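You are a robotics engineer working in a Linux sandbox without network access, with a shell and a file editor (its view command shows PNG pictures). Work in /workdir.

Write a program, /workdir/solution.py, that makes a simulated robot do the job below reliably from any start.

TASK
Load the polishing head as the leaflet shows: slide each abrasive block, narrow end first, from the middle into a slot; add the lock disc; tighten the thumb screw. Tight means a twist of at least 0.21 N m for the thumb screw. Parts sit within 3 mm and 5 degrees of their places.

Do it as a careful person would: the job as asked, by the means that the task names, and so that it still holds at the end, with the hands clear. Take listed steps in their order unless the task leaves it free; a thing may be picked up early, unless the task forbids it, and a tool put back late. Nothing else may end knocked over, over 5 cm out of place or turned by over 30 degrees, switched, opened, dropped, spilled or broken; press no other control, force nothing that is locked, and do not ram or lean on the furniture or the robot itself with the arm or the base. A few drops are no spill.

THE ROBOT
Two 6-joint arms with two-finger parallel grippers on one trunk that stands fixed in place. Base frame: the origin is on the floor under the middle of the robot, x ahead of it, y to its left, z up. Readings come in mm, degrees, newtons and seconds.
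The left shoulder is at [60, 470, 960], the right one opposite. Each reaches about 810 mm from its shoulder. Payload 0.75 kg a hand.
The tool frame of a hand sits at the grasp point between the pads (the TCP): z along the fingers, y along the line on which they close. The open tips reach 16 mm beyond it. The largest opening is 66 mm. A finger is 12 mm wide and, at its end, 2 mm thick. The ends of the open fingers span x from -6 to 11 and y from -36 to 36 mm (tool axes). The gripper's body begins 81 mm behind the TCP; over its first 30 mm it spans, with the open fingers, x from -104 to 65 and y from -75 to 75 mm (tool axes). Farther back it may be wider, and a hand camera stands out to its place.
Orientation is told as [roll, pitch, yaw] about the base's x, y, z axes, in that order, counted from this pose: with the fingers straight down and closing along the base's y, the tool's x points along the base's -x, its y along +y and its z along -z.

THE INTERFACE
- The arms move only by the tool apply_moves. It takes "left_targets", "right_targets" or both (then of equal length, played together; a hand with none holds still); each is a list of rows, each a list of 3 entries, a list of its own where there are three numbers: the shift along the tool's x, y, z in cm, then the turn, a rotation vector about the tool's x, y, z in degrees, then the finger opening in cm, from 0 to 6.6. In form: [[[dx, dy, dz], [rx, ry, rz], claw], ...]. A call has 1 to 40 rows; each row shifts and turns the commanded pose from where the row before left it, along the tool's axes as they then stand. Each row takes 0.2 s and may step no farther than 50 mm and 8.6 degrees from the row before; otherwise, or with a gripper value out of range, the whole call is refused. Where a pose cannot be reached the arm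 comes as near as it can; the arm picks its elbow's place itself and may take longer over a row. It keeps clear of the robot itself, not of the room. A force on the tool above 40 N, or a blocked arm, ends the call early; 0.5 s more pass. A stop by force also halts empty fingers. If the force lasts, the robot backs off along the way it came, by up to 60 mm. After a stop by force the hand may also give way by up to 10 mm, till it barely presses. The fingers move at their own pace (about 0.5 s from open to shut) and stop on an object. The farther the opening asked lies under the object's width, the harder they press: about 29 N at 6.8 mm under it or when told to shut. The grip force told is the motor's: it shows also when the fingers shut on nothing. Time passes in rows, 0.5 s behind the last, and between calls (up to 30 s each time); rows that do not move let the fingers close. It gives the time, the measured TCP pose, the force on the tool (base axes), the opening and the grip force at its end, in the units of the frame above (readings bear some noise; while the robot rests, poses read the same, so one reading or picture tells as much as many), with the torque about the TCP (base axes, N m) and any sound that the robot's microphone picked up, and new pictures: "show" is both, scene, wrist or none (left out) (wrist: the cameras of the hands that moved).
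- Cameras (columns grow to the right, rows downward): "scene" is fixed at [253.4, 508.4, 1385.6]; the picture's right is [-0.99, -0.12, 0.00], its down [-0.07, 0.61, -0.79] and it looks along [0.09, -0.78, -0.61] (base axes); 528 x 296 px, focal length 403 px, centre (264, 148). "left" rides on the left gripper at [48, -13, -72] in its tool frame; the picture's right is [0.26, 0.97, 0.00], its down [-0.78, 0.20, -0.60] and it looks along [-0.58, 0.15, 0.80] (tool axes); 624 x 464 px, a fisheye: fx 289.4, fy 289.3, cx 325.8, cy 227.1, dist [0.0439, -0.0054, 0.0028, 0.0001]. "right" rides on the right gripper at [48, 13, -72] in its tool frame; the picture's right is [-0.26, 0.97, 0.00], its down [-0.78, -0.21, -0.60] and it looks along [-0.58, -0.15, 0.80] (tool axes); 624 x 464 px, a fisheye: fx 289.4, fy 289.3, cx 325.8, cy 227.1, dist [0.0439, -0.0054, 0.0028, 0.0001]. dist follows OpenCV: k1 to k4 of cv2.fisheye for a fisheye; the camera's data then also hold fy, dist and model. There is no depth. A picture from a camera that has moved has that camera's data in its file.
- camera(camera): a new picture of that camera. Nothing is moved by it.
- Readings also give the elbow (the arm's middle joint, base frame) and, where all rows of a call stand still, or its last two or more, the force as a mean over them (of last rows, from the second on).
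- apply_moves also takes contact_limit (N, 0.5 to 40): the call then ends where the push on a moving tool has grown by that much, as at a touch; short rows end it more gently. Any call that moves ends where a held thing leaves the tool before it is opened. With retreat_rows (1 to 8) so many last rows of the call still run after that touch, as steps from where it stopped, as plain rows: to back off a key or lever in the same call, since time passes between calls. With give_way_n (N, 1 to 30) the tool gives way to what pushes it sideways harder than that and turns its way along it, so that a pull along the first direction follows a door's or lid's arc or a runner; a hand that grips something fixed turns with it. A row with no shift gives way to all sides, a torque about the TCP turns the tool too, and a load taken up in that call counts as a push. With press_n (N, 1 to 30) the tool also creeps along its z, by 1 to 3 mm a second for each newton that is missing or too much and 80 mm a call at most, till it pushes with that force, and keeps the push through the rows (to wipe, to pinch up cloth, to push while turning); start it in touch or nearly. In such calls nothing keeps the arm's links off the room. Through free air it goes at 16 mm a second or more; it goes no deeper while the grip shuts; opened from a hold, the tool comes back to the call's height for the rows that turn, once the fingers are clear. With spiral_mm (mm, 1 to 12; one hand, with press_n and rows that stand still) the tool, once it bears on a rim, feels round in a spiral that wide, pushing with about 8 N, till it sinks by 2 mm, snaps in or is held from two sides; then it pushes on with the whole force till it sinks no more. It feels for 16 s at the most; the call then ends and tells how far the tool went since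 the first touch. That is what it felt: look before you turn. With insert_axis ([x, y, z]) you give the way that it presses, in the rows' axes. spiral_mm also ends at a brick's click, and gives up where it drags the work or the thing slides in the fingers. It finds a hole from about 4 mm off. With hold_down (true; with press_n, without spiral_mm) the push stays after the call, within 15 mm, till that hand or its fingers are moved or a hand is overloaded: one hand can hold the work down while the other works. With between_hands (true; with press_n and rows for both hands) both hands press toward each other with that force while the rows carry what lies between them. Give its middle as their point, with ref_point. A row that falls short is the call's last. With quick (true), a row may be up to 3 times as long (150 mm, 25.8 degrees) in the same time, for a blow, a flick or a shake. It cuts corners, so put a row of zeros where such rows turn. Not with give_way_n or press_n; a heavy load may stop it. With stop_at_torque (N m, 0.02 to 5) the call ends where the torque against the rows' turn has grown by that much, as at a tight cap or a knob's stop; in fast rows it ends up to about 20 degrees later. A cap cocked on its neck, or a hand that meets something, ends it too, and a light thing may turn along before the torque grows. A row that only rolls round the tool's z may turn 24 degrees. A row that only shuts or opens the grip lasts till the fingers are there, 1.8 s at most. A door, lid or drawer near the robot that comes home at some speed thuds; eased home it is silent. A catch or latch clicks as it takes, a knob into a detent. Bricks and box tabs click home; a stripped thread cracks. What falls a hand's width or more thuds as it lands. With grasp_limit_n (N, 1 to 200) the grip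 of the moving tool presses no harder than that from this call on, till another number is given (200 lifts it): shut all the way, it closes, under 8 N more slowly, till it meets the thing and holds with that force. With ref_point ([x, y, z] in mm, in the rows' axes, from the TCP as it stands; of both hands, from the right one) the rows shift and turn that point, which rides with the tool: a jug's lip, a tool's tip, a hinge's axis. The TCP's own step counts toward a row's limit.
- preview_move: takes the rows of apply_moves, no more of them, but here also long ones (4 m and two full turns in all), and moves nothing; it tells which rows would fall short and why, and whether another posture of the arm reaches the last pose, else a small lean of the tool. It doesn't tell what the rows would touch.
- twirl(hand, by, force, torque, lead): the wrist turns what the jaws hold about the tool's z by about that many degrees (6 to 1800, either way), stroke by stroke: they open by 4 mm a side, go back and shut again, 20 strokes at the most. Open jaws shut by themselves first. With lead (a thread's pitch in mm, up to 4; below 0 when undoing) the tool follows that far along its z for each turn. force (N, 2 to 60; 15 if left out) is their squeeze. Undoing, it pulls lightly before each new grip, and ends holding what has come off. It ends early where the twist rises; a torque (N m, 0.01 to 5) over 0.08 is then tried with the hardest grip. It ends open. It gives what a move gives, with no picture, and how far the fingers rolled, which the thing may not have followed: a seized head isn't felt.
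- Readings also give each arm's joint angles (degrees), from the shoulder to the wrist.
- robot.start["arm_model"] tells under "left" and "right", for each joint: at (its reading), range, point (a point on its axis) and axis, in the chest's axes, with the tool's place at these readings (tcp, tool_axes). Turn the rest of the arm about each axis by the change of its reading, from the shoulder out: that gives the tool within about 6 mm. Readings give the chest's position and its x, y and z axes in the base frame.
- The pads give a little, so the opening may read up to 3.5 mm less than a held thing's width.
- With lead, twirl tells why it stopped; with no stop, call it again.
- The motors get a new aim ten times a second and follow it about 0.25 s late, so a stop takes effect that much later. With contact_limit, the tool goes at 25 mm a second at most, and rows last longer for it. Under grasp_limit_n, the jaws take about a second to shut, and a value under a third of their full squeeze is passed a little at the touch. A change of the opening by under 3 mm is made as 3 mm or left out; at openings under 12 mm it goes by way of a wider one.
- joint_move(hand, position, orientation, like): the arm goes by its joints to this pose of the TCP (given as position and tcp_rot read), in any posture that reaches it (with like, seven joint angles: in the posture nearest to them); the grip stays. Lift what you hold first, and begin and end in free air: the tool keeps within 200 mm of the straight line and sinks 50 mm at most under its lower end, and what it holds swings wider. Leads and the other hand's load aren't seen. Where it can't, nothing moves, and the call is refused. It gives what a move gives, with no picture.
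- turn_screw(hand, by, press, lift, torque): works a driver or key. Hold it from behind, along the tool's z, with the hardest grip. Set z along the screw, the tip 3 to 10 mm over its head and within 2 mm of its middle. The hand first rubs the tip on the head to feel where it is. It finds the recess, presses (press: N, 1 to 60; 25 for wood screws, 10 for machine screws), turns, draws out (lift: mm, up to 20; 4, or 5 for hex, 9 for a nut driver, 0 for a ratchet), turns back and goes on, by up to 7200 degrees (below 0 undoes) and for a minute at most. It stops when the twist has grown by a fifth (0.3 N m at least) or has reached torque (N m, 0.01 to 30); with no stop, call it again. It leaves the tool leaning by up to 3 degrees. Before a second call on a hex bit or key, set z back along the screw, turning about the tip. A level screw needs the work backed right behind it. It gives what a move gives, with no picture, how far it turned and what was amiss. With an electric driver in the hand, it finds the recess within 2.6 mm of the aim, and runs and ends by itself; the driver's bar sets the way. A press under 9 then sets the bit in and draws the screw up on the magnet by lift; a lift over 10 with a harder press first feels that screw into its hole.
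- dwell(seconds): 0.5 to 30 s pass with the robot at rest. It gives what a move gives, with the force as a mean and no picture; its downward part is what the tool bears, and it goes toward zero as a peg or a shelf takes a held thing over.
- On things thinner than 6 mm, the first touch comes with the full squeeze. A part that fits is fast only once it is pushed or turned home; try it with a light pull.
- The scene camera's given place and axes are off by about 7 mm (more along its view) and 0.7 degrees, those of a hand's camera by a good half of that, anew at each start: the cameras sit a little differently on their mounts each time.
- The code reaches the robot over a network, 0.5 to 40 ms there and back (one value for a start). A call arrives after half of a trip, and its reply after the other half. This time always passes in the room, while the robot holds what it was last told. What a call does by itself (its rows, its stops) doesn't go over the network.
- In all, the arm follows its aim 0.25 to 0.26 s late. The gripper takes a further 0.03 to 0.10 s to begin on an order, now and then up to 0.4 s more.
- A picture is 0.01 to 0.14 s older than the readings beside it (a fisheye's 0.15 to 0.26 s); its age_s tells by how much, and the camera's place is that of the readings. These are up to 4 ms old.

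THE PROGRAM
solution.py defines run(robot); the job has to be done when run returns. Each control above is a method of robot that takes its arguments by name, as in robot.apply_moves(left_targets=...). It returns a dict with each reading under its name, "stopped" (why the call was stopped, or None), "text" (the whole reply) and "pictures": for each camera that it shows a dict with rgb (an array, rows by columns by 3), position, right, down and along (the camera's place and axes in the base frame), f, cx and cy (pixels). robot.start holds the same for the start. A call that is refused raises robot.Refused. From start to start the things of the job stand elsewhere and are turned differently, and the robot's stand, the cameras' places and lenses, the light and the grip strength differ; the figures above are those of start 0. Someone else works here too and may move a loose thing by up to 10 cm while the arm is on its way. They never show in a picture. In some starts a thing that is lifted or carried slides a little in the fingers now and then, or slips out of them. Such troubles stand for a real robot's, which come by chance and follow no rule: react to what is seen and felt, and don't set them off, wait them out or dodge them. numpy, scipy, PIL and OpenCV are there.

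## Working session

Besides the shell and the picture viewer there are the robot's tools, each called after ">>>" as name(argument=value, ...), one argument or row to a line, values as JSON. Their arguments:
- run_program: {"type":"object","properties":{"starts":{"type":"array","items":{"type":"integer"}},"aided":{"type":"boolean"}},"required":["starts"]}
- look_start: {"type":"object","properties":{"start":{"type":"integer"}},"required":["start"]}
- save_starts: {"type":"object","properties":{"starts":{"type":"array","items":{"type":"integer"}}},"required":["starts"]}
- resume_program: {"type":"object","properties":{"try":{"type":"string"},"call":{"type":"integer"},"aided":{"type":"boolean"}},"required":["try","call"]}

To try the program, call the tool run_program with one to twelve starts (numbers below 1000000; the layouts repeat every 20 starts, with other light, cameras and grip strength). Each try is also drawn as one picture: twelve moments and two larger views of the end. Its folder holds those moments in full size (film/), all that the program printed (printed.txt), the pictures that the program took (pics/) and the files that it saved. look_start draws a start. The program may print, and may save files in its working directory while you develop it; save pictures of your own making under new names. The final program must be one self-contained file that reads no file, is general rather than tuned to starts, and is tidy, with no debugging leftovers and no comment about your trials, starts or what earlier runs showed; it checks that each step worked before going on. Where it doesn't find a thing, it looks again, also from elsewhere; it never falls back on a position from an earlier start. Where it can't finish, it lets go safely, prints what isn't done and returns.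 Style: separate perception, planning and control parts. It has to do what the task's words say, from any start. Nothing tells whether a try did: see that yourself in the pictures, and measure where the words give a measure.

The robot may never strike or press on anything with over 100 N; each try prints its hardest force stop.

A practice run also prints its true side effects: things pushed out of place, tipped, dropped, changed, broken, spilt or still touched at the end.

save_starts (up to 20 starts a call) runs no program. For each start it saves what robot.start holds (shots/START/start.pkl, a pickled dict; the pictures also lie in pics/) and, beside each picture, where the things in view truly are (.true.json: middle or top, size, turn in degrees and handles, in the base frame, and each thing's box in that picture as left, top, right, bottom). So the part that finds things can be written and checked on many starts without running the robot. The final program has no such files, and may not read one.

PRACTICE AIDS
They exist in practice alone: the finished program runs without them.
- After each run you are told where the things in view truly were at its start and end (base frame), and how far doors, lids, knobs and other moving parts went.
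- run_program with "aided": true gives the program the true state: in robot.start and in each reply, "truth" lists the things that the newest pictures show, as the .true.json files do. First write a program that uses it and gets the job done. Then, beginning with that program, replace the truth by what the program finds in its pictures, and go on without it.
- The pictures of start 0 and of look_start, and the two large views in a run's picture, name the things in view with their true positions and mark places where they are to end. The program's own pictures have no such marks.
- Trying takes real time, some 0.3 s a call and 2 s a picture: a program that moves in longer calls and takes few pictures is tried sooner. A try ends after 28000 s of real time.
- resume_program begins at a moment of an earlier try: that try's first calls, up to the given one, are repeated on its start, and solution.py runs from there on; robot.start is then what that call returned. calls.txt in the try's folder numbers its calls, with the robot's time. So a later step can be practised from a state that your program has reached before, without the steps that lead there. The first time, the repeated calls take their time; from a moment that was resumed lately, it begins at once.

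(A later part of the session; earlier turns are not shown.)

```bash
cd /workdir; sed -n 940,1400p solution.py
```

```text
class Planner:
    def __init__(self, scene):
        self.scene = scene
        self.failed = []    # grasps that have not worked out since the last part was taken

    def clearance(self, tool, opening, without=None, load=None):
        """Room left around the hand, and around the shape that it holds."""
        points, room = hand_points(round(opening))
        if load is not None:
            corners = carry(load.pose, load.part.kind.shape.points[::4])
            points, room = np.vstack([points, corners]), np.r_[room, np.zeros(len(corners))]
        points = carry(tool, points)
        gaps = points[:, 2] - self.scene.table
        for shape, pose in self.scene.bodies(without):
            near = points[:, 2] < pose[2, 3] + 75
            if apart(pose, tool) < 280 and near.any():
                gaps[near] = np.minimum(gaps[near], shape.distance(carry(inv(pose), points[near])))
        return (gaps - room).min()

    def cost(self, arm, grasp, pose, part, spare=0.0):
        """How awkward a grasp is with the part at a pose; infinite if it cannot be done."""
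        tool = pose @ grasp.pose
        lean = tilt_of(tool @ DOWN)
        slack = min(arm.slack(tool), arm.slack(shift(z=HOVER) @ tool)) if lean < 56 else -np.inf
        if slack < spare:
            return np.inf
        room = min(self.clearance(shift(z=rise) @ tool, grasp.opening, part) for rise in (0, 25))
        if room < 0:
            return np.inf
        points = carry(tool, hand_points(round(grasp.opening))[0])
        behind_head = points[:, 0] - self.scene.head[0, 3] - 0.35 * (points[:, 2] - self.scene.table)
        overhang = max(0.0, behind_head.max() - PLATE_RADIUS - 30)
        stretch = max(0.0, EASY_ELBOW - arm.chain.inverse(shift(z=HOVER) @ tool)[2])
        return 0.5 * lean + 0.1 * stretch ** 2 + 5 * max(0.0, 4 - room) + 0.4 * max(0.0, 12 - slack) + overhang

    def suited(self, arm, choices, goals, part, combine=min):
        """The grasps that can hold a part at any of the goals (with max: at all), and their costs, best first."""
        costs = [(grasp.cost + combine(self.cost(arm, grasp, goal, part, 0.5) for goal in goals), grasp)
                 for grasp in choices]
        return sorted((pair for pair in costs if pair[0] < np.inf), key=lambda pair: pair[0])

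    def handiest(self, arm, goals):
        """The goal at which the arm can best hold its load as it lies in the fingers, or None."""
        grasp = Grasp(inv(arm.load.pose), arm.load.width, 0)
        cost, index = min(((self.cost(arm, grasp, goal, None, -1), index) for index, goal in enumerate(goals)),
                          default=(np.inf, 0))
        return goals[index] if cost < np.inf else None

    def best(self, arm, suited, pose, part):
        """The cheapest of the suited grasps for taking a part at a pose."""
        best = (np.inf, None)
        for cost, grasp in suited:
            if cost < best[0]:
                cost += self.cost(arm, grasp, pose, part, 0.5) + 15 * self.failed.count(grasp)
                best = min(best, (cost, grasp), key=lambda pair: pair[0])
        return best

    def free_spots(self, part, arms):
        """Free places on the table between those where parts have stood, the handiest first."""
        places = np.array(self.scene.places, np.float32)
        table = cv2.convexHull(places)
        (x0, y0), (x1, y1) = places.min(0), places.max(0)
        taken = [(self.scene.head, PLATE_RADIUS + 10)]
        taken += [(other.pose, other.kind.radius) for other in self.scene.parts if other is not part]
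        spots = []
        for x, y in np.mgrid[x0:x1:12, y0:y1:12].reshape(2, -1).T:
            spot = shift(x, y, self.scene.table)
            room = min(apart(spot, pose) - radius for pose, radius in taken) - part.kind.radius
            if room > 6 and cv2.pointPolygonTest(table, (x, y), True) > 0.6 * part.kind.radius - 25:
                reach = max(norm(arm.chain.shoulder[:2] - (x, y)) for arm in arms)
                spots.append((max(reach, 560) - 1.5 * min(room, 35), spot))
        return [spot for _, spot in sorted(spots, key=lambda pair: pair[0])]

    def relay(self, giver, taker, part, suited):
        """Cost and plan for setting a part down so that the taker has a suited grasp on it, or can right it."""
        kind = part.kind
        if kind is SCREWS or kind is BLOCKS and tilt_of(part.pose) > 45:
            picks = self.suited(giver, TURNING[kind], [part.pose], part)
            layings = product(LAYINGS[kind], range(0, 360, 90))
            suited = suited + [(DETOUR, grasp) for grasp in TURNING[kind] if 40 < tilt_of(grasp.pose @ DOWN) < 70]
        else:
            picks = self.suited(giver, GRASPS[kind], [part.pose], part)[:12]
            layings = product(UPRIGHT, [0])
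        ways = [(kind.shape.laid(tilt, spin), kind.shape.laid(rest, spin), tilt - rest)
                for (tilt, rest), spin in layings]
        best = (np.inf, None)
        spots = self.free_spots(part, (giver, taker))[:60:3] if picks else []
        for tried, spot in enumerate(spots):
            if best[1] and tried > (1 if best[0] < DETOUR else 4):
                break
            for (loose, resting, rock), yaw in product(ways, range(0, 360, 30)):
                footing = spot @ turn("z", yaw_of(part.pose) + yaw)
                cost, grasp = self.best(giver, picks, footing @ loose, part)
                if cost + rock < best[0]:
                    cost += rock + self.best(taker, suited, footing @ resting, part)[0] + 0.03 * abs(wrap(yaw))
                    best = min(best, (cost, Plan(giver, part, grasp, footing @ loose)), key=lambda pair: pair[0])
        return best

    def lay_aside(self, arm, near):
        """A pose on the table, handy for the near arm too, in which an arm can let go of its load; or None."""
        part, closing = arm.load.part, arm.load.pose[1]
        spin = np.degrees(np.arctan2(-closing[0], closing[1]))
        footings = [pose for spot in self.free_spots(part, [arm, near])[:40:2] for pose in any_way_round(spot, 30)]
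        for tilt, _ in LAYINGS.get(part.kind, UPRIGHT):
            stances = [part.kind.shape.laid(tilt, spin + side) for side in (0, 180)]
            pose = self.handiest(arm, [footing @ stance for footing, stance in product(footings, stances)])
            if pose is not None:
                return pose
        return None

    def fetch(self, arms, takers, parts, goals):
        """The next move toward one of the takers holding one of the parts, fit for one of the goals; or None."""
        options, plans = [], []
        for taker, part in product(takers, parts):
            suited = self.suited(taker, GRASPS[part.kind], goals, part)
            cost, grasp = self.best(taker, suited, part.pose, part)
            if suited:
                options.append((taker, part, suited))
                plans.append((cost, Plan(taker, part, grasp)))
        for taker, part, suited in sorted(options, key=lambda option: option[1].pose[1, 3]):
            if min(cost for cost, _ in plans) > suited[0][0] + 30 and not self.scene.holder_of(part):
                for giver in arms:
                    cost, plan = self.relay(giver, taker, part, suited[:200 if part.kind is SCREWS else 24])
                    plans.append((suited[0][0] + 20 + 0.2 * (cost - suited[0][0]), plan))
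        cost, plan = min(plans, key=lambda pair: pair[0], default=(np.inf, None))
        return plan if cost < np.inf else None

    def bring_holder(self, giver, taker, screw, goals):
        """Plan for moving a screw's holder to where the taker can draw the screw for one of the goals; or None."""
        suited = [(cost, Grasp(shift(z=HOLDER_HEIGHT) @ grasp.pose, grasp.width, grasp.cost))
                  for cost, grasp in self.suited(taker, GRASPS[SCREWS], goals, None)]
        return self.relay(giver, taker, self.scene.holder_of(screw), suited[:24])[1]

    def stroke(self, arm, knob):
        """The handiest grasp on the knob, and how far either way the arm can turn it about its bearing."""
        best = (np.inf, None, 0)
        for lean, half in ((0, 150), (8, 55), (16, 55), (24, 55), (32, 45), (40, 35)):
            grasp = Grasp(shift(z=9) @ turn("y", -lean) @ DOWN @ shift(-TCP_IN_TOOL[0, 3], 0, 5), 30, 0)
            cost = max(self.cost(arm, grasp, knob @ turn("z", yaw), None, 2) for yaw in np.linspace(-half, half, 7))
            best = min(best, (cost - half / 10, grasp, half), key=lambda option: option[0])
        return best[1:]

    def route(self, arm, goal):
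        """Joint paths to a goal: up, across as low as is safe, and down."""
        start, chain = arm.tool, arm.chain
        for floor in self.scene.table + np.arange(30, 260, 15):
            a, b = (shift(z=max(0.0, floor - pose[2, 3])) @ pose for pose in (start, goal))
            first, last = chain.inverse(a), chain.inverse(b)
            across = []
            for share in eased(max(np.abs(last - first).max() / 7, norm(b[:3, 3] - a[:3, 3]) / 35)):
                tool = chain.forward(first + share * (last - first))
                across.append(shift(z=a[2, 3] + share * (b[2, 3] - a[2, 3]) - tool[2, 3]) @ tool)
            if all(self.clearance(tool, max(arm.opening, arm.width), load=arm.load) > 20 for tool in [a, *across]):
                break
        return [[chain.inverse(tool) for tool in leg] for leg in (straight(start, a), across, straight(b, goal)) if leg]


def straight(start, goal, pace=25.0):
    """Poses along a straight way; pace is the longest step."""
    whole = step_between(start, goal)
    rows = max(norm(whole[:3]) / pace, norm(whole[3:]) / 6)
    return [start @ nudge(share * whole) for share in eased(rows)] if rows > 1e-3 else []


# ======================================================================================
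# Control
# ======================================================================================

class Setback(Exception):
    """A step did not work out; it may work at another try."""


class Friction:
    """Kalman filter for how far the joints trail their command.

    A moving joint trails by the centre of its dead band plus or minus half its width. The
    filter also corrects the commanded pose, which is known only roughly after a stop.
    """

    CENTRE = np.array([0, -0.5, 0.2, 0.2, -0.2, 0])
    SCATTER = np.array([0.08, 0.15, 0.25, 0.15, 0.25, 0.2])

    def __init__(self):
        self.centre = self.CENTRE
        self.half = np.array([0.25, 0.75, 0.3, 0.12, 0.1, 0.25])
        self.covariance = np.diag(np.r_[np.zeros(6), np.full(6, 0.3), 0.3 * self.half] ** 2)

    def lead(self, directions):
        return self.centre + directions * self.half

    def doubt_command(self, jacobian, degrees=0.5):
        self.covariance[:6], self.covariance[:, :6] = 0, 0
        self.covariance[:6, :6] = degrees ** 2 * jacobian @ jacobian.T

    def doubt_load(self):
        self.covariance[6:12, 6:12] += np.diag([0, 0.5, 0.3, 0.1, 0.1, 0]) ** 2

    def learn(self, jacobian, trail, directions, travel):
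        """Take in the trail after a free move; returns the correction of the commanded pose."""
        drift = np.r_[np.zeros(6), np.full(6, min(0.03 + 0.01 * travel, 0.25)), np.full(6, 0.005)]
        self.covariance += np.diag(drift ** 2)
        moved = directions != 0
        slopes = np.c_[-inv(jacobian), np.eye(6), np.diag(directions)][moved]
        surprise = (trail - self.lead(directions))[moved]

        def variance():
            return slopes @ self.covariance @ slopes.T + np.diag(self.SCATTER[moved] ** 2)

        if (surprise ** 2 > np.maximum(16 * variance().diagonal(), 4)).any():
            self.doubt_command(jacobian, np.abs(surprise).max())
        gain = self.covariance @ slopes.T @ inv(variance())
        change = gain @ surprise
        self.covariance -= gain @ slopes @ self.covariance
        self.centre = np.clip(self.centre + change[6:12], self.CENTRE - 2.5, self.CENTRE + 2.5)
        self.half = np.clip(self.half + change[12:], 0.02, 1.5)
        return nudge(change[:6])


@dataclass
class Load:
    """What a hand holds: a part, its pose in the tool frame, and its width between the pads."""
    part: Part
    pose: np.ndarray
    width: float


class Arm:
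    """One arm with its camera. Poses and joint angles are true ones: readings plus offsets."""

    def __init__(self, robot, hand):
        self.robot, self.hand, self.chain = robot, hand, Chain(hand)
        self.load = None
        self.offsets = np.zeros(6)
        self.friction = Friction()
        self.picture = robot.start["pictures"][hand]
        self.lens = Lens(self.picture)
        self.mount = None
        self.reply = robot.start
        self.opening = self.ajar = FULL_OPENING
        self.restart_command()

    @property
    def reading(self):
        pose = shift(*self.reply[f"{self.hand}_position"])
        pose[:3, :3] = Rotation.from_euler("xyz", self.reply[f"{self.hand}_tcp_rot"], degrees=True).as_matrix()
        return self.chain.inverse(pose @ DOWN @ inv(TCP_IN_TOOL))

    @property
    def joints(self):
        return self.reading + self.offsets

    @property
    def tool(self):
        return self.chain.forward(self.joints)

    @property
    def width(self):
        return self.reply[f"{self.hand}_gripper_width"]

    @property
    def twist(self):
        """Torque that the wrist gives about the tool's z, the joint's own friction included."""
        return -self.tool[:3, 2] @ self.reply[f"{self.hand}_wrist_torque"]

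    def slack(self, tool):
        """Degrees left to the nearest joint limit or to the trunk at a pose; negative if out of reach."""
        joints = self.chain.inverse(tool) - self.offsets
        room = trunk_room(self.chain.forward(joints))
        return min((joints - Chain.LOW).min(), (Chain.HIGH - joints).min(), room / 2 - 4)

    def restart_command(self):
        self.command = self.chain.forward(self.reading + self.friction.centre)
        self.friction.doubt_command(self.chain.jacobian(self.reading))

    def send(self, commands, pause, **options):
        """Run the commanded poses as rows, then stand still for pause rows."""
        steps = []
        for goal in commands:
            at, to = self.command @ TCP_IN_TOOL, goal @ TCP_IN_TOOL
            whole = step_between(at, to)
            for parts in range(int(max(norm(whole[:3]) / 48, norm(whole[3:]) / 8.4)) + 1, 0, -1):
                steps.append(step_between(at, to) / parts)
                at = at @ nudge(steps[-1])
            self.command = goal
        rows = [[list(step[:3] / 10), list(step[3:]), self.opening / 10] for step in steps + [np.zeros(6)] * pause]
        short = False
        for first in range(0, len(rows), 40):
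            try:
                self.reply = self.robot.apply_moves(**{f"{self.hand}_targets": rows[first:first + 40]}, **options)
            except self.robot.Refused as refusal:
                self.restart_command()
                raise Setback(f"a move of the {self.hand} arm was refused: {refusal}")
            if self.reply["stopped"]:
                self.restart_command()
                raise Setback(f"the {self.hand} arm was stopped: {self.reply['stopped']}")
            short |= "out of reach" in self.reply["text"]
        if short:
            self.restart_command()

    def follow(self, path, push=None, **options):
        """Run a path of joint angles, each joint led by its dead band.

        In touch with something, push is how far the command lies beyond the path.
        """
        start = self.joints
        at, directions, commands = start.copy(), np.zeros(6), []

        def command(joints):
            if push is not None:
                joints = self.chain.inverse(shift(*push) @ self.chain.forward(joints))
            aim = joints - self.offsets + self.friction.lead(directions)
            return self.chain.forward(np.clip(aim, Chain.LOW - (2, 2, 7, 2, 4, 3), Chain.HIGH + 2))

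        for joints in path:
            moving = np.abs(joints - at) > 0.025
            fresh = (moving & (directions == 0)).any()
            directions[moving] = np.sign(joints - at)[moving]
            if fresh:
                commands.append(command(at))
            at[moving] = joints[moving]
            commands.append(command(joints))
        self.send(commands, 1, **options)
        if push is None:
            crept = self.joints - start
            directions = np.where((directions == 0) & (np.abs(crept) > 0.1), np.sign(crept), directions)
            aim = self.chain.inverse(self.command)
            self.command = self.friction.learn(self.chain.jacobian(aim), aim - self.reading, directions,
                                               np.abs(crept).max()) @ self.command

    def line(self, goal, pace=25.0, push=None):
        self.follow([self.chain.inverse(tool) for tool in straight(self.tool, goal, pace)], push)

    def settle(self, goal, within, weights=(1, 1, 0.6, 1, 1, 1)):
        """Close in on a goal by the readings. Every joint that moves adds scatter, so few do."""
        for _ in range(8):
            joints, tool = self.joints, self.tool
            miss = step_between(tool, goal) * weights
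            if norm(miss) < within:
                break
            slopes = np.array([step_between(tool, self.chain.forward(joints + 0.1 * axis)) * weights / 0.1
                               for axis in np.eye(6)]).T
            steps = [np.linalg.lstsq(slopes * used, miss, rcond=None)[0] * used for used in product((0, 1), repeat=6)]
            step = min(steps[1:], key=lambda step: norm(slopes @ step - miss) ** 2
                       + 0.06 ** 2 * norm(slopes[:, step != 0]) ** 2 + 0.05 * norm(step) ** 2)
            self.follow([joints + 0.6 * step, joints + step])

    def relax(self):
        """Take the load off the motors where the arm stands."""
        self.follow([self.joints], push=np.zeros(3))

    def open(self, opening=None):
        """Open the fingers so far, or as far as they were open before."""
        self.opening = self.ajar = float(opening or self.ajar)
        self.send([], 2)

    def shut(self, force=200):
        self.opening = 0.0
        self.send([], 2, grasp_limit_n=force)

    def snap(self):
        self.send([], 1, show="wrist")
        self.picture = self.reply["pictures"][self.hand]
        return self.picture

    @property
    def held(self):
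        """The load as a body in the base frame, in a list."""
        return [(self.load.part.kind.shape, self.tool @ self.load.pose)] if self.load else []

    def view(self):
        return View(self.lens, self.picture, self.tool, self.mount, self.width)

    def look(self):
        self.snap()
        return self.view()


class Wrist:
    """Turns a knob with a grasp on it, and feels the twist."""

    SEATED, ENOUGH, AIM = 0.11, 0.27, 0.35    # N m
    RUNNING_GRIP = 18                         # N; the pads slip before they can strain the thread

    def __init__(self, arm, grasp):
        self.arm, self.grasp = arm, grasp
        self.rolled = self.friction = self.hardest = 0.0

    def roll(self, angle, push=None):
        """Turn the hand clockwise about the knob's axis."""
        knob = self.arm.tool @ inv(self.grasp.pose)
        self.arm.follow([self.arm.chain.inverse(knob @ turn("z", -share * angle) @ self.grasp.pose)
                         for share in eased(abs(angle) / 8)], push)
        self.rolled += angle

    def feel_friction(self):
        """Read the wrist's own friction while the open hand turns."""
        readings = []
        for _ in range(8):
            self.roll(5)
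            readings.append(self.arm.twist)
        self.friction = np.mean(readings[1:])

    def feel_twist(self):
        """The twist on the knob; one that may mean something is read three times."""
        readings = [self.arm.twist - self.friction]
        while readings[0] > self.SEATED and len(readings) < 3:
            self.arm.send([], 1)
            readings.append(self.arm.twist - self.friction)
        return np.mean(readings)

    def stroke(self, length):
        """Grip and turn: briskly while the screw runs free, in small but growing steps once it bears."""
        self.rolled, bearing, felt = 0.0, self.hardest > self.SEATED, [0.0]
        self.arm.shut(200 if bearing else self.RUNNING_GRIP)
        if abs(self.arm.width - self.grasp.width) > 4:
            raise Setback("the fingers did not shut on the knob")
        while self.rolled < length and max(felt) < self.AIM and sum(twist > self.ENOUGH for twist in felt) < 4:
            step = min(3 + 0.5 * sum(twist > self.SEATED for twist in felt), 8) if bearing else 25
            self.roll(min(step, length - self.rolled + 1), push=(0, 0, -1))
            felt.append(self.feel_twist())
            if bearing != (felt[-1] > self.SEATED):
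                bearing = not bearing
                self.arm.shut(200 if bearing else self.RUNNING_GRIP)
        self.hardest = max(self.hardest, *felt)


# ======================================================================================
# The job
# ======================================================================================

class Job:
    def __init__(self, robot):
        self.left, self.right = Arm(robot, "left"), Arm(robot, "right")
        self.scene = self.planner = None
        self.working = self.left
        self.calibrated = self.tight = False
        self.holder_home = None

    # ---- moving and looking ----

    def use(self, arm):
        """Move the other arm out of the way."""
        if self.working is not arm:
            self.go(self.working, rest_pose(self.working))
            self.working = arm
            arm.send([], 1)

    def go(self, arm, goal):
        if self.planner:
            for leg in self.planner.route(arm, goal):
                arm.follow(leg)
        else:
            arm.line(goal, 35.0)

    def look_around(self, arm):
        view = arm.look()
        self.scene.see_parts(view, arm.held)
        return view

    def first_sight(self):
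```

```bash
cd /workdir; sed -n 1400,1863p solution.py
```

```text
    def first_sight(self):
        """Look down from above the workspace until the head is seen."""
        arm = self.right
        self.use(arm)
        x, y, z = arm.chain.shoulder
        for ahead, across in ((340, 320), (420, 320), (300, 440), (420, 180), (260, 260)):
            self.go(arm, shift(x + ahead, y + across, z + 10) @ DOWN)
            pictures = [arm.picture, arm.snap()]
            arm.mount = find_mount(arm.lens, arm.hand, pictures, arm.width)
            fit = find_head(arm.view(), np.arange(z - 290, z - 100, 15))
            if fit:
                return fit.pose
        raise Setback("the polishing head was not found")

    def get_bearings(self):
        """Look at the head from several sides with each arm, and calibrate the arms by it."""
        head = self.first_sight()
        self.scene = Scene(shift(*head[:3, 3]) @ turn("z", yaw_of(head)))
        self.planner = Planner(self.scene)
        arms, sightings = {arm.hand: arm for arm in (self.right, self.left)}, []
        for hand, arm in arms.items():
            self.use(arm)
            pictures = [arm.picture]
            for stance in ((190, 35, 25, 0), (140, 0, 20, 70), (190, -35, 25, 0), (150, 0, 10, -70), (115, 0, 0, 0),
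                           (230, 0, 30, 0), (170, 20, 10, 30), (170, -20, 10, -30)):
                tool = viewpoint(arm, head[:3, 3], *stance)
                if tool is None or sum(sighting[0] == hand for sighting in sightings) == 5:
                    continue
                self.go(arm, tool)
                pictures.append(arm.snap())
                if arm.mount is None:
                    arm.mount = find_mount(arm.lens, hand, pictures, arm.width)
                view = arm.view()
                fit = find_head(view, head[2, 3] + np.array([-15, 0, 15]))
                if fit:
                    sightings.append((hand, arm.reading, inv(view.camera) @ fit.pose))
            if sum(sighting[0] == hand for sighting in sightings) < 3:
                raise Setback(f"the {hand} camera did not see the head well enough")
        offsets, mounts, head = calibrate({hand: arm.chain for hand, arm in arms.items()},
                                          {hand: arm.mount for hand, arm in arms.items()}, sightings)
        for hand, arm in arms.items():
            arm.offsets, arm.mount = offsets[hand], mounts[hand]
        self.scene = Scene(head)
        self.planner = Planner(self.scene)
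        self.calibrated = True
        self.survey(self.all_found)

    def all_found(self):
        parts = self.scene.parts + [arm.load.part for arm in (self.left, self.right) if arm.load]
        return all(sum(part.kind is kind for part in parts) >= self.scene.loose(kind) for kind in KINDS)

    def survey(self, done):
        """Look round the head, in widening rounds, until done() says that enough has been seen."""
        rounds = [(200, bearing, 0) for bearing in (105, 150, 195, 240, 280)] + [(0, 0, 0)]
        rounds += [(270, bearing, spin) for spin in (40, -40) for bearing in (280, 245, 210, 175, 140, 105, 80)]
        for radius, bearing, spin in rounds:
            if done():
                return True
            target = self.scene.head[:3, 3] + carry(turn("z", bearing), [radius, 0, -PLATE_HEIGHT])
            arm = self.left if target[1] > 0 else self.right
            tool = viewpoint(arm, target, 210, spin=spin)
            if tool is not None:
                self.use(arm)
                self.go(arm, tool)
                self.look_around(arm)
        return done()

    def look_at_head(self, arm):
        view = arm.look()
        if not self.scene.see_head(view, arm.held):
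            raise Setback("the head is not in sight")
        return view

    def look_for_head(self, arm):
        """Find the head again from farther off, in case it has been moved."""
        for side in (0, 35, -35):
            tool = viewpoint(arm, self.scene.head[:3, 3], 210, side, 15)
            if tool is not None:
                self.go(arm, tool)
                if self.scene.see_head(arm.look(), arm.held):
                    return

    def check_load(self, arm, view):
        """Measure anew how the hand holds its load."""
        load = arm.load
        if abs(arm.width - load.width) > 6:
            raise Setback(f"the {load.part.kind.name} has left the fingers")
        fit = find_held(view, load.part.kind.shape, load.pose, self.scene.bodies())
        if fit.score > 0.35:
            load.pose = inv(view.tool) @ fit.pose

    def measure(self, arm):
        """Look at the head and the arm's load; returns the load's pose in the head's frame."""
        view = self.look_at_head(arm)
        if DISCS in self.scene.mounted:
            self.scene.see_mounted(view, DISCS, arm.held)
        self.check_load(arm, view)
        return inv(self.scene.head) @ arm.tool @ arm.load.pose

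    def looks_at_head(self, arm):
        """Views of the head: from where the arm is, then from either side."""
        yield self.look_at_head(arm)
        for side in (25, -25):
            tool = viewpoint(arm, self.scene.head[:3, 3], 150, side, 20)
            if tool is not None:
                self.go(arm, tool)
                yield self.look_at_head(arm)

    def locate(self, part, views):
        """Where a part stands on the head, in the head's frame, by the first of the views that shows it."""
        for view in views:
            seen = fit_part(view, part.kind, part.pose, self.scene.bodies(part))
            if seen:
                part.update(seen)
                return inv(self.scene.head) @ part.pose
        raise Setback(f"the {part.kind.name} is not where it should be")

    # ---- handling ----

    def take(self, plan):
        """Look closely, and shut the fingers on the part. False if the scene is not as planned."""
        arm, part, grasp = plan.arm, plan.part, plan.grasp
        self.use(arm)
        self.go(arm, shift(z=HOVER) @ part.pose @ grasp.pose)
        arm.open(grasp.opening)
        for rise, within in ((HOVER, 15), (0, 5)):
            before = part.pose
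            view = self.look_around(arm) if rise else arm.look()
            seen = part in self.scene.parts and fit_part(view, part.kind, part.pose, self.scene.bodies(part),
                                                         expected=not rise)
            if seen:
                part.update(seen)
            moved = step_between(before, part.pose)
            if not seen or norm(moved) > within or self.planner.cost(arm, grasp, part.pose, part, -1) == np.inf:
                if not rise:
                    arm.line(shift(z=HOVER) @ arm.tool)
                if not seen:
                    self.planner.failed.append(grasp)
                    self.scene.upset = True
                return False
            goal = part.pose @ grasp.pose
            if rise:
                arm.settle(shift(z=rise) @ goal, 4.0)
            if apart(arm.tool, goal) < 6:
                arm.line(goal, 15.0)
                arm.settle(goal, 1.5 if rise else 0.9)
            if apart(arm.tool, goal) > 5 or arm.tool[2, 3] > goal[2, 3] + 8:
                self.planner.failed.append(grasp)
                raise Setback(f"the hand did not get to the {part.kind.name}")
        arm.shut()
        held = inv(arm.tool) @ part.pose
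        if abs(arm.width - grasp.width) > 5:
            self.planner.failed.append(grasp)
            raise Setback(f"the fingers did not shut on the {part.kind.name}")
        if part.kind is HOLDERS and self.holder_home is None:
            self.holder_home = part.pose
        self.scene.lift(part)
        self.planner.failed.clear()
        arm.friction.doubt_load()
        arm.load = Load(part, shift(y=-carry(held, grasp.pose[:3, 3])[1]) @ held, arm.width)
        return True

    def release(self, arm):
        """Let go of the load where it is, and lift the hand clear. Returns the part."""
        part = arm.load.part
        part.pose = arm.tool @ arm.load.pose
        arm.relax()
        arm.load = None
        arm.open()
        arm.friction.doubt_load()
        self.scene.parts.append(part)
        arm.line(shift(z=HOVER) @ arm.tool, 15.0)
        return part

    def set_down(self, arm, spot):
        """Set the held part down at a pose on the table, and see how it has come to rest."""
        self.go(arm, shift(z=20) @ spot @ inv(arm.load.pose))
        self.check_load(arm, self.look_around(arm))
        goal = spot @ inv(arm.load.pose)
        if arm.slack(goal) < -1.5 or self.planner.clearance(goal, arm.width, load=arm.load) < -5:
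            raise Setback("the place on the table cannot be used")
        arm.line(goal, 6.0, push=(0, 0, -4))
        self.release(arm).pose = spot
        self.scene.upset |= bool(tilt_of(spot) > 1)
        self.look_around(arm)

    def put_aside(self, arm):
        """Set the held part down on any free spot, so that it can be taken anew."""
        spot = self.planner.lay_aside(arm, self.right)
        if spot is None:
            raise Setback("no place was found for the held part")
        self.set_down(arm, spot)

    def fetch(self, kind, takers, goals):
        """Get a part of a kind into a taker's hand; returns the arm and the handiest of the goals on the head."""
        scene, planner = self.scene, self.planner
        for _ in range(10):
            arm, poses = self.working, [scene.head @ goal for goal in goals]
            if arm.load:
                pose = planner.handiest(arm, poses) if arm in takers and arm.load.part.kind is kind else None
                if pose is not None:
                    return arm, inv(scene.head) @ pose
                self.put_aside(arm)
            if not self.survey(lambda: scene.of_kind(kind)):
                raise Setback(f"no {kind.name} was found")
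            parts = list(filter(scene.is_on_plate, scene.of_kind(kind))) or scene.of_kind(kind)
            plan = planner.fetch((self.left, self.right), takers, parts, poses)
            if plan is None and scene.holder_of(parts[0]):
                plan = planner.bring_holder(self.left, self.right, parts[0], poses)
            if plan is None:
                raise Setback(f"no {kind.name} is within reach")
            if self.take(plan) and plan.spot is not None:
                self.set_down(plan.arm, plan.spot)
        raise Setback(f"no {kind.name} could be taken")

    def tool_for(self, arm, place):
        """The tool's pose that puts the arm's load at a place in the head's frame."""
        tool = self.scene.head @ place @ inv(arm.load.pose)
        if arm.slack(tool) < -2.5:
            raise Setback("the part lies in the fingers so that its place is out of reach")
        return tool

    def hover(self, arm, place, height):
        """Carry the load to above a place on the head, and look."""
        self.go(arm, self.tool_for(arm, shift(z=height) @ place))
        self.measure(arm)

    def align(self, arm, place, across, upward=2.0, turned=2.0):
        """Bring the load to a place in the head's frame, by sight. Less is asked for at each further try."""
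        for leeway in (1, 1, 1.2, 1.5, 2):
            goal = self.tool_for(arm, place)
            arm.line(goal, 8.0)
            arm.settle(goal, 0.7 * across * leeway)
            miss = step_between(place, self.measure(arm))
            if max(norm(miss[:2]) / across, abs(miss[2]) / upward, norm(miss[3:]) / turned) < leeway:
                return
        raise Setback("the part could not be lined up")

    # ---- the blocks ----

    def load_block(self):
        angle = next(angle for angle in slot_angles(self.scene.head) if angle not in self.scene.filled)
        for block, slot in product(self.scene.of_kind(BLOCKS), range(0, 360, 60)):
            if slot not in self.scene.filled and stands_before(inv(self.scene.head) @ block.pose, slot, 1.5):
                return self.slide_home(block, slot)
        return self.slide_home(self.place_block(angle), angle)

    def place_block(self, angle):
        """Stand a block in the middle of the head, with its narrow end toward a slot."""
        arm, place = self.fetch(BLOCKS, [self.right], [in_slot(angle, SLIDE_START)])
        self.hover(arm, place, 35)
        self.align(arm, shift(z=4) @ place, 1.8, 3, 3)
        arm.line(self.tool_for(arm, shift(z=-1.5) @ place), 3.0, push=(0, 0, 0))
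        block = self.release(arm)
        block.pose = self.scene.head @ place
        return block

    def slide_home(self, block, angle):
        """Push a block that stands before or in its slot up to the stop."""
        arm, scene = self.right, self.scene
        radius = apart(block.pose, scene.head)
        ends = [scene.head @ in_slot(angle, r) for r in (radius - RUN_UP, SEAT_RADIUS + 3)]
        pushes = self.planner.suited(arm, PUSHES, ends, block, max)
        if not pushes:
            raise Setback("the slot is out of reach")
        push = pushes[0][1]

        def tool_at(radius, height=0.0):
            return scene.head @ in_slot(angle, radius, height) @ push.pose

        def see_radius():
            seen = self.locate(block, [self.look_at_head(arm)])
            if not stands_before(seen, angle):
                raise Setback("the block does not stand in line with its slot")
            return norm(seen[:2, 3])

        self.use(arm)
        self.go(arm, tool_at(radius - RUN_UP, 35))
        arm.open(push.opening)
        radius = see_radius()
        for beyond in (3, 6, 9):
            if radius > SEAT_RADIUS - 1:
                break
            arm.settle(tool_at(radius - RUN_UP, 35), 2.5)
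            arm.line(tool_at(radius - RUN_UP, 2), 10.0)
            arm.settle(tool_at(see_radius() - RUN_UP, 2), 1.8)
            arm.line(tool_at(SEAT_RADIUS + beyond, -1), 5.0, push=(0, 0, 0))
            block.pose, block.lead = scene.head @ in_slot(angle, SEAT_RADIUS - 1), 1.0
            arm.line(tool_at(SEAT_RADIUS - RUN_UP), 5.0)
            arm.line(tool_at(SEAT_RADIUS - RUN_UP, 35), 12.0)
            radius = see_radius()
        if radius < SEAT_RADIUS - 1.5:
            raise Setback("the block did not slide home")
        scene.parts.remove(block)
        scene.filled += (angle,)

    # ---- the disc and the screw ----

    def add_disc(self):
        arm, place = self.fetch(DISCS, [self.right], any_way_round(np.eye(4)))
        self.hover(arm, place, 60)
        for height, across in ((42, 1.3), (32, 2.0), (10, 1.0), (0.5, 0.7)):
            self.align(arm, shift(z=height) @ place, across, 1.5)
        disc = self.release(arm)
        seen = self.locate(disc, self.looks_at_head(arm))
        if norm(seen[:2, 3]) > 3 or seen[2, 3] > 2:
            raise Setback("the disc does not lie flat between the blocks")
        self.scene.parts.remove(disc)
        self.scene.mounted[DISCS] = seen

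    def add_screw(self):
        """Stand the screw in the disc's hole. A tip that misses it slides aside; the next try slides across it."""
        scene = self.scene
        arm, place = self.fetch(SCREWS, [self.left, self.right], any_way_round(shift(z=SHANK_LENGTH + 6), 10))
        place = shift(z=-6) @ place

        def over_disc(height):
            return shift(*scene.mounted[DISCS][:2, 3], height) @ place

        self.hover(arm, place, HUB_HEIGHT + 30)
        slide = np.zeros(2)
        for aside in [(0, 0)] * 3 + list(circle(1.4, 6)):
            aim = aside - np.clip(slide / 2, -2, 2)
            self.align(arm, shift(*aim) @ over_disc(HUB_HEIGHT + 3), 1.2, turned=2.5)
            arm.line(self.tool_for(arm, shift(*aim) @ over_disc(HUB_HEIGHT - 9)), 3.0, push=(0, 0, 0))
            tip = carry(self.measure(arm), [0, 0, -SHANK_LENGTH]) - scene.mounted[DISCS][:3, 3]
            if tip[2] < HUB_HEIGHT - 3:
                break
            slide = tip[:2] - aim
        else:
            raise Setback("the screw did not go into the disc's hole")
        arm.line(self.tool_for(arm, shift(z=-5) @ place), 4.0, push=(0, 0, 0))
        screw = self.release(arm)
        screw.pose = scene.head @ over_disc(0)
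        seen = self.locate(screw, self.looks_at_head(arm))
        if norm(seen[:2, 3]) > 4.5 or seen[2, 3] > SHANK_LENGTH + 3:
            raise Setback("the screw does not stand in the disc's hole")
        scene.parts.remove(screw)
        scene.mounted[SCREWS] = seen

    def tighten(self):
        """Turn the knob clockwise, stroke by stroke, until the wrist feels it tight."""
        arm, scene = self.right, self.scene

        def knob():
            x, y, z = scene.head[:3, 3]
            return shift(x, y, z + scene.mounted[SCREWS][2, 3]) @ turn("z", bearing_of(arm, scene.head[:3, 3]))

        def find_knob():
            if not any(scene.see_mounted(view, SCREWS) for view in self.looks_at_head(arm)):
                del scene.mounted[SCREWS]
                raise Setback("the screw is not in its place")

        grasp, half = self.planner.stroke(arm, knob())
        if grasp is None:
            raise Setback("the knob is out of reach")
        self.use(arm)
        self.go(arm, shift(z=HOVER) @ knob() @ turn("z", half) @ grasp.pose)
        arm.open(grasp.opening)
        wrist = Wrist(arm, grasp)
        wrist.feel_friction()
        wrist.roll(-wrist.rolled)
        find_knob()
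        self.go(arm, knob() @ turn("z", half) @ grasp.pose)
        for _ in range(1500 // half):
            scene.see_mounted(self.look_at_head(arm), SCREWS)
            arm.settle(knob() @ turn("z", half) @ grasp.pose, 1.0)
            wrist.stroke(2 * half)
            arm.open()
            if wrist.hardest > Wrist.ENOUGH:
                break
            wrist.roll(-wrist.rolled)
        arm.line(shift(z=HOVER) @ arm.tool, 15.0)
        find_knob()
        if wrist.hardest < Wrist.ENOUGH or scene.mounted[SCREWS][2, 3] > HUB_HEIGHT + 3.5:
            raise Setback("the screw did not come tight on the disc")
        print(f"The thumb screw is tight at {wrist.hardest:.2f} N m")
        self.tight = True

    def return_holder(self):
        scene, home, arm = self.scene, self.holder_home, self.left
        if not self.survey(lambda: arm.load or scene.of_kind(HOLDERS)):
            raise Setback("the screw holder was not found")
        if not arm.load:
            holder = min(scene.of_kind(HOLDERS), key=lambda part: apart(part.pose, home))
            if apart(holder.pose, home) < 12 and abs(wrap(yaw_of(holder.pose) - yaw_of(home))) < 10:
                self.holder_home = None
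                return
            suited = self.planner.suited(arm, GRASPS[HOLDERS], [home], holder)
            grasp = self.planner.best(arm, suited, holder.pose, holder)[1]
            if grasp is None or not self.take(Plan(arm, holder, grasp)):
                raise Setback("the screw holder could not be taken")
        self.set_down(arm, home)

    # ---- the whole ----

    def open_steps(self):
        """What is still to do, in order: a description and a method for each step."""
        if not self.calibrated:
            return [("finding the head, and all that follows", self.get_bearings)]
        scene = self.scene
        steps = [("sliding a block into its slot", self.load_block)] * scene.loose(BLOCKS)
        steps += [("adding the lock disc", self.add_disc)] * scene.loose(DISCS)
        steps += [("setting in the thumb screw", self.add_screw)] * scene.loose(SCREWS)
        steps += [("tightening the thumb screw", self.tighten)] * (not self.tight)
        return steps + [("putting the screw holder back", self.return_holder)] * (self.holder_home is not None)

    def come_clear(self):
        """Open an empty hand, and lift it above the parts."""
        arm = self.working
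        arm.send([], 3)
        if arm.load and abs(arm.width - arm.load.width) > 6:
            arm.load = None
            arm.friction.doubt_load()
        if not arm.load:
            arm.open()
        if self.calibrated:
            arm.line(shift(z=max(0.0, self.scene.table + 120 - arm.tool[2, 3])) @ arm.tool, 12.0)

    def recover(self, setbacks):
        """Come clear after so many setbacks in a row, and see how things stand."""
        self.come_clear()
        if not self.calibrated:
            return
        arm, self.scene.upset = self.working, True
        self.look_around(arm)
        if setbacks % 2 == 0:
            self.look_for_head(arm)
        if arm.load and setbacks % 2 == 0:
            self.put_aside(arm)
        if not arm.load:
            self.survey(self.all_found)

    def work(self):
        setbacks = 0
        for _ in range(40):
            if setbacks > 6 or not self.open_steps():
                break
            try:
                if setbacks:
                    self.recover(setbacks)
                self.open_steps()[0][1]()
                self.scene.upset = any(tilt_of(part.pose) > 4 for part in self.scene.parts) or not self.all_found()
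                setbacks = 0
            except (Setback, ValueError) as setback:    # a fit that breaks down raises a ValueError
                print(f"Setback: {setback}")
                setbacks += 1

    def withdraw(self):
        """Set down what is still held, and take the hands away."""
        arm = self.working
        for step in (self.come_clear, lambda: arm.load and self.put_aside(arm), lambda: self.go(arm, rest_pose(arm))):
            try:
                step()
            except Setback as setback:
                print(f"Setback: {setback}")


def run(robot):
    job = Job(robot)
    job.work()
    job.withdraw()
    for description, _ in job.open_steps():
        print(f"Not done: {description}")
```

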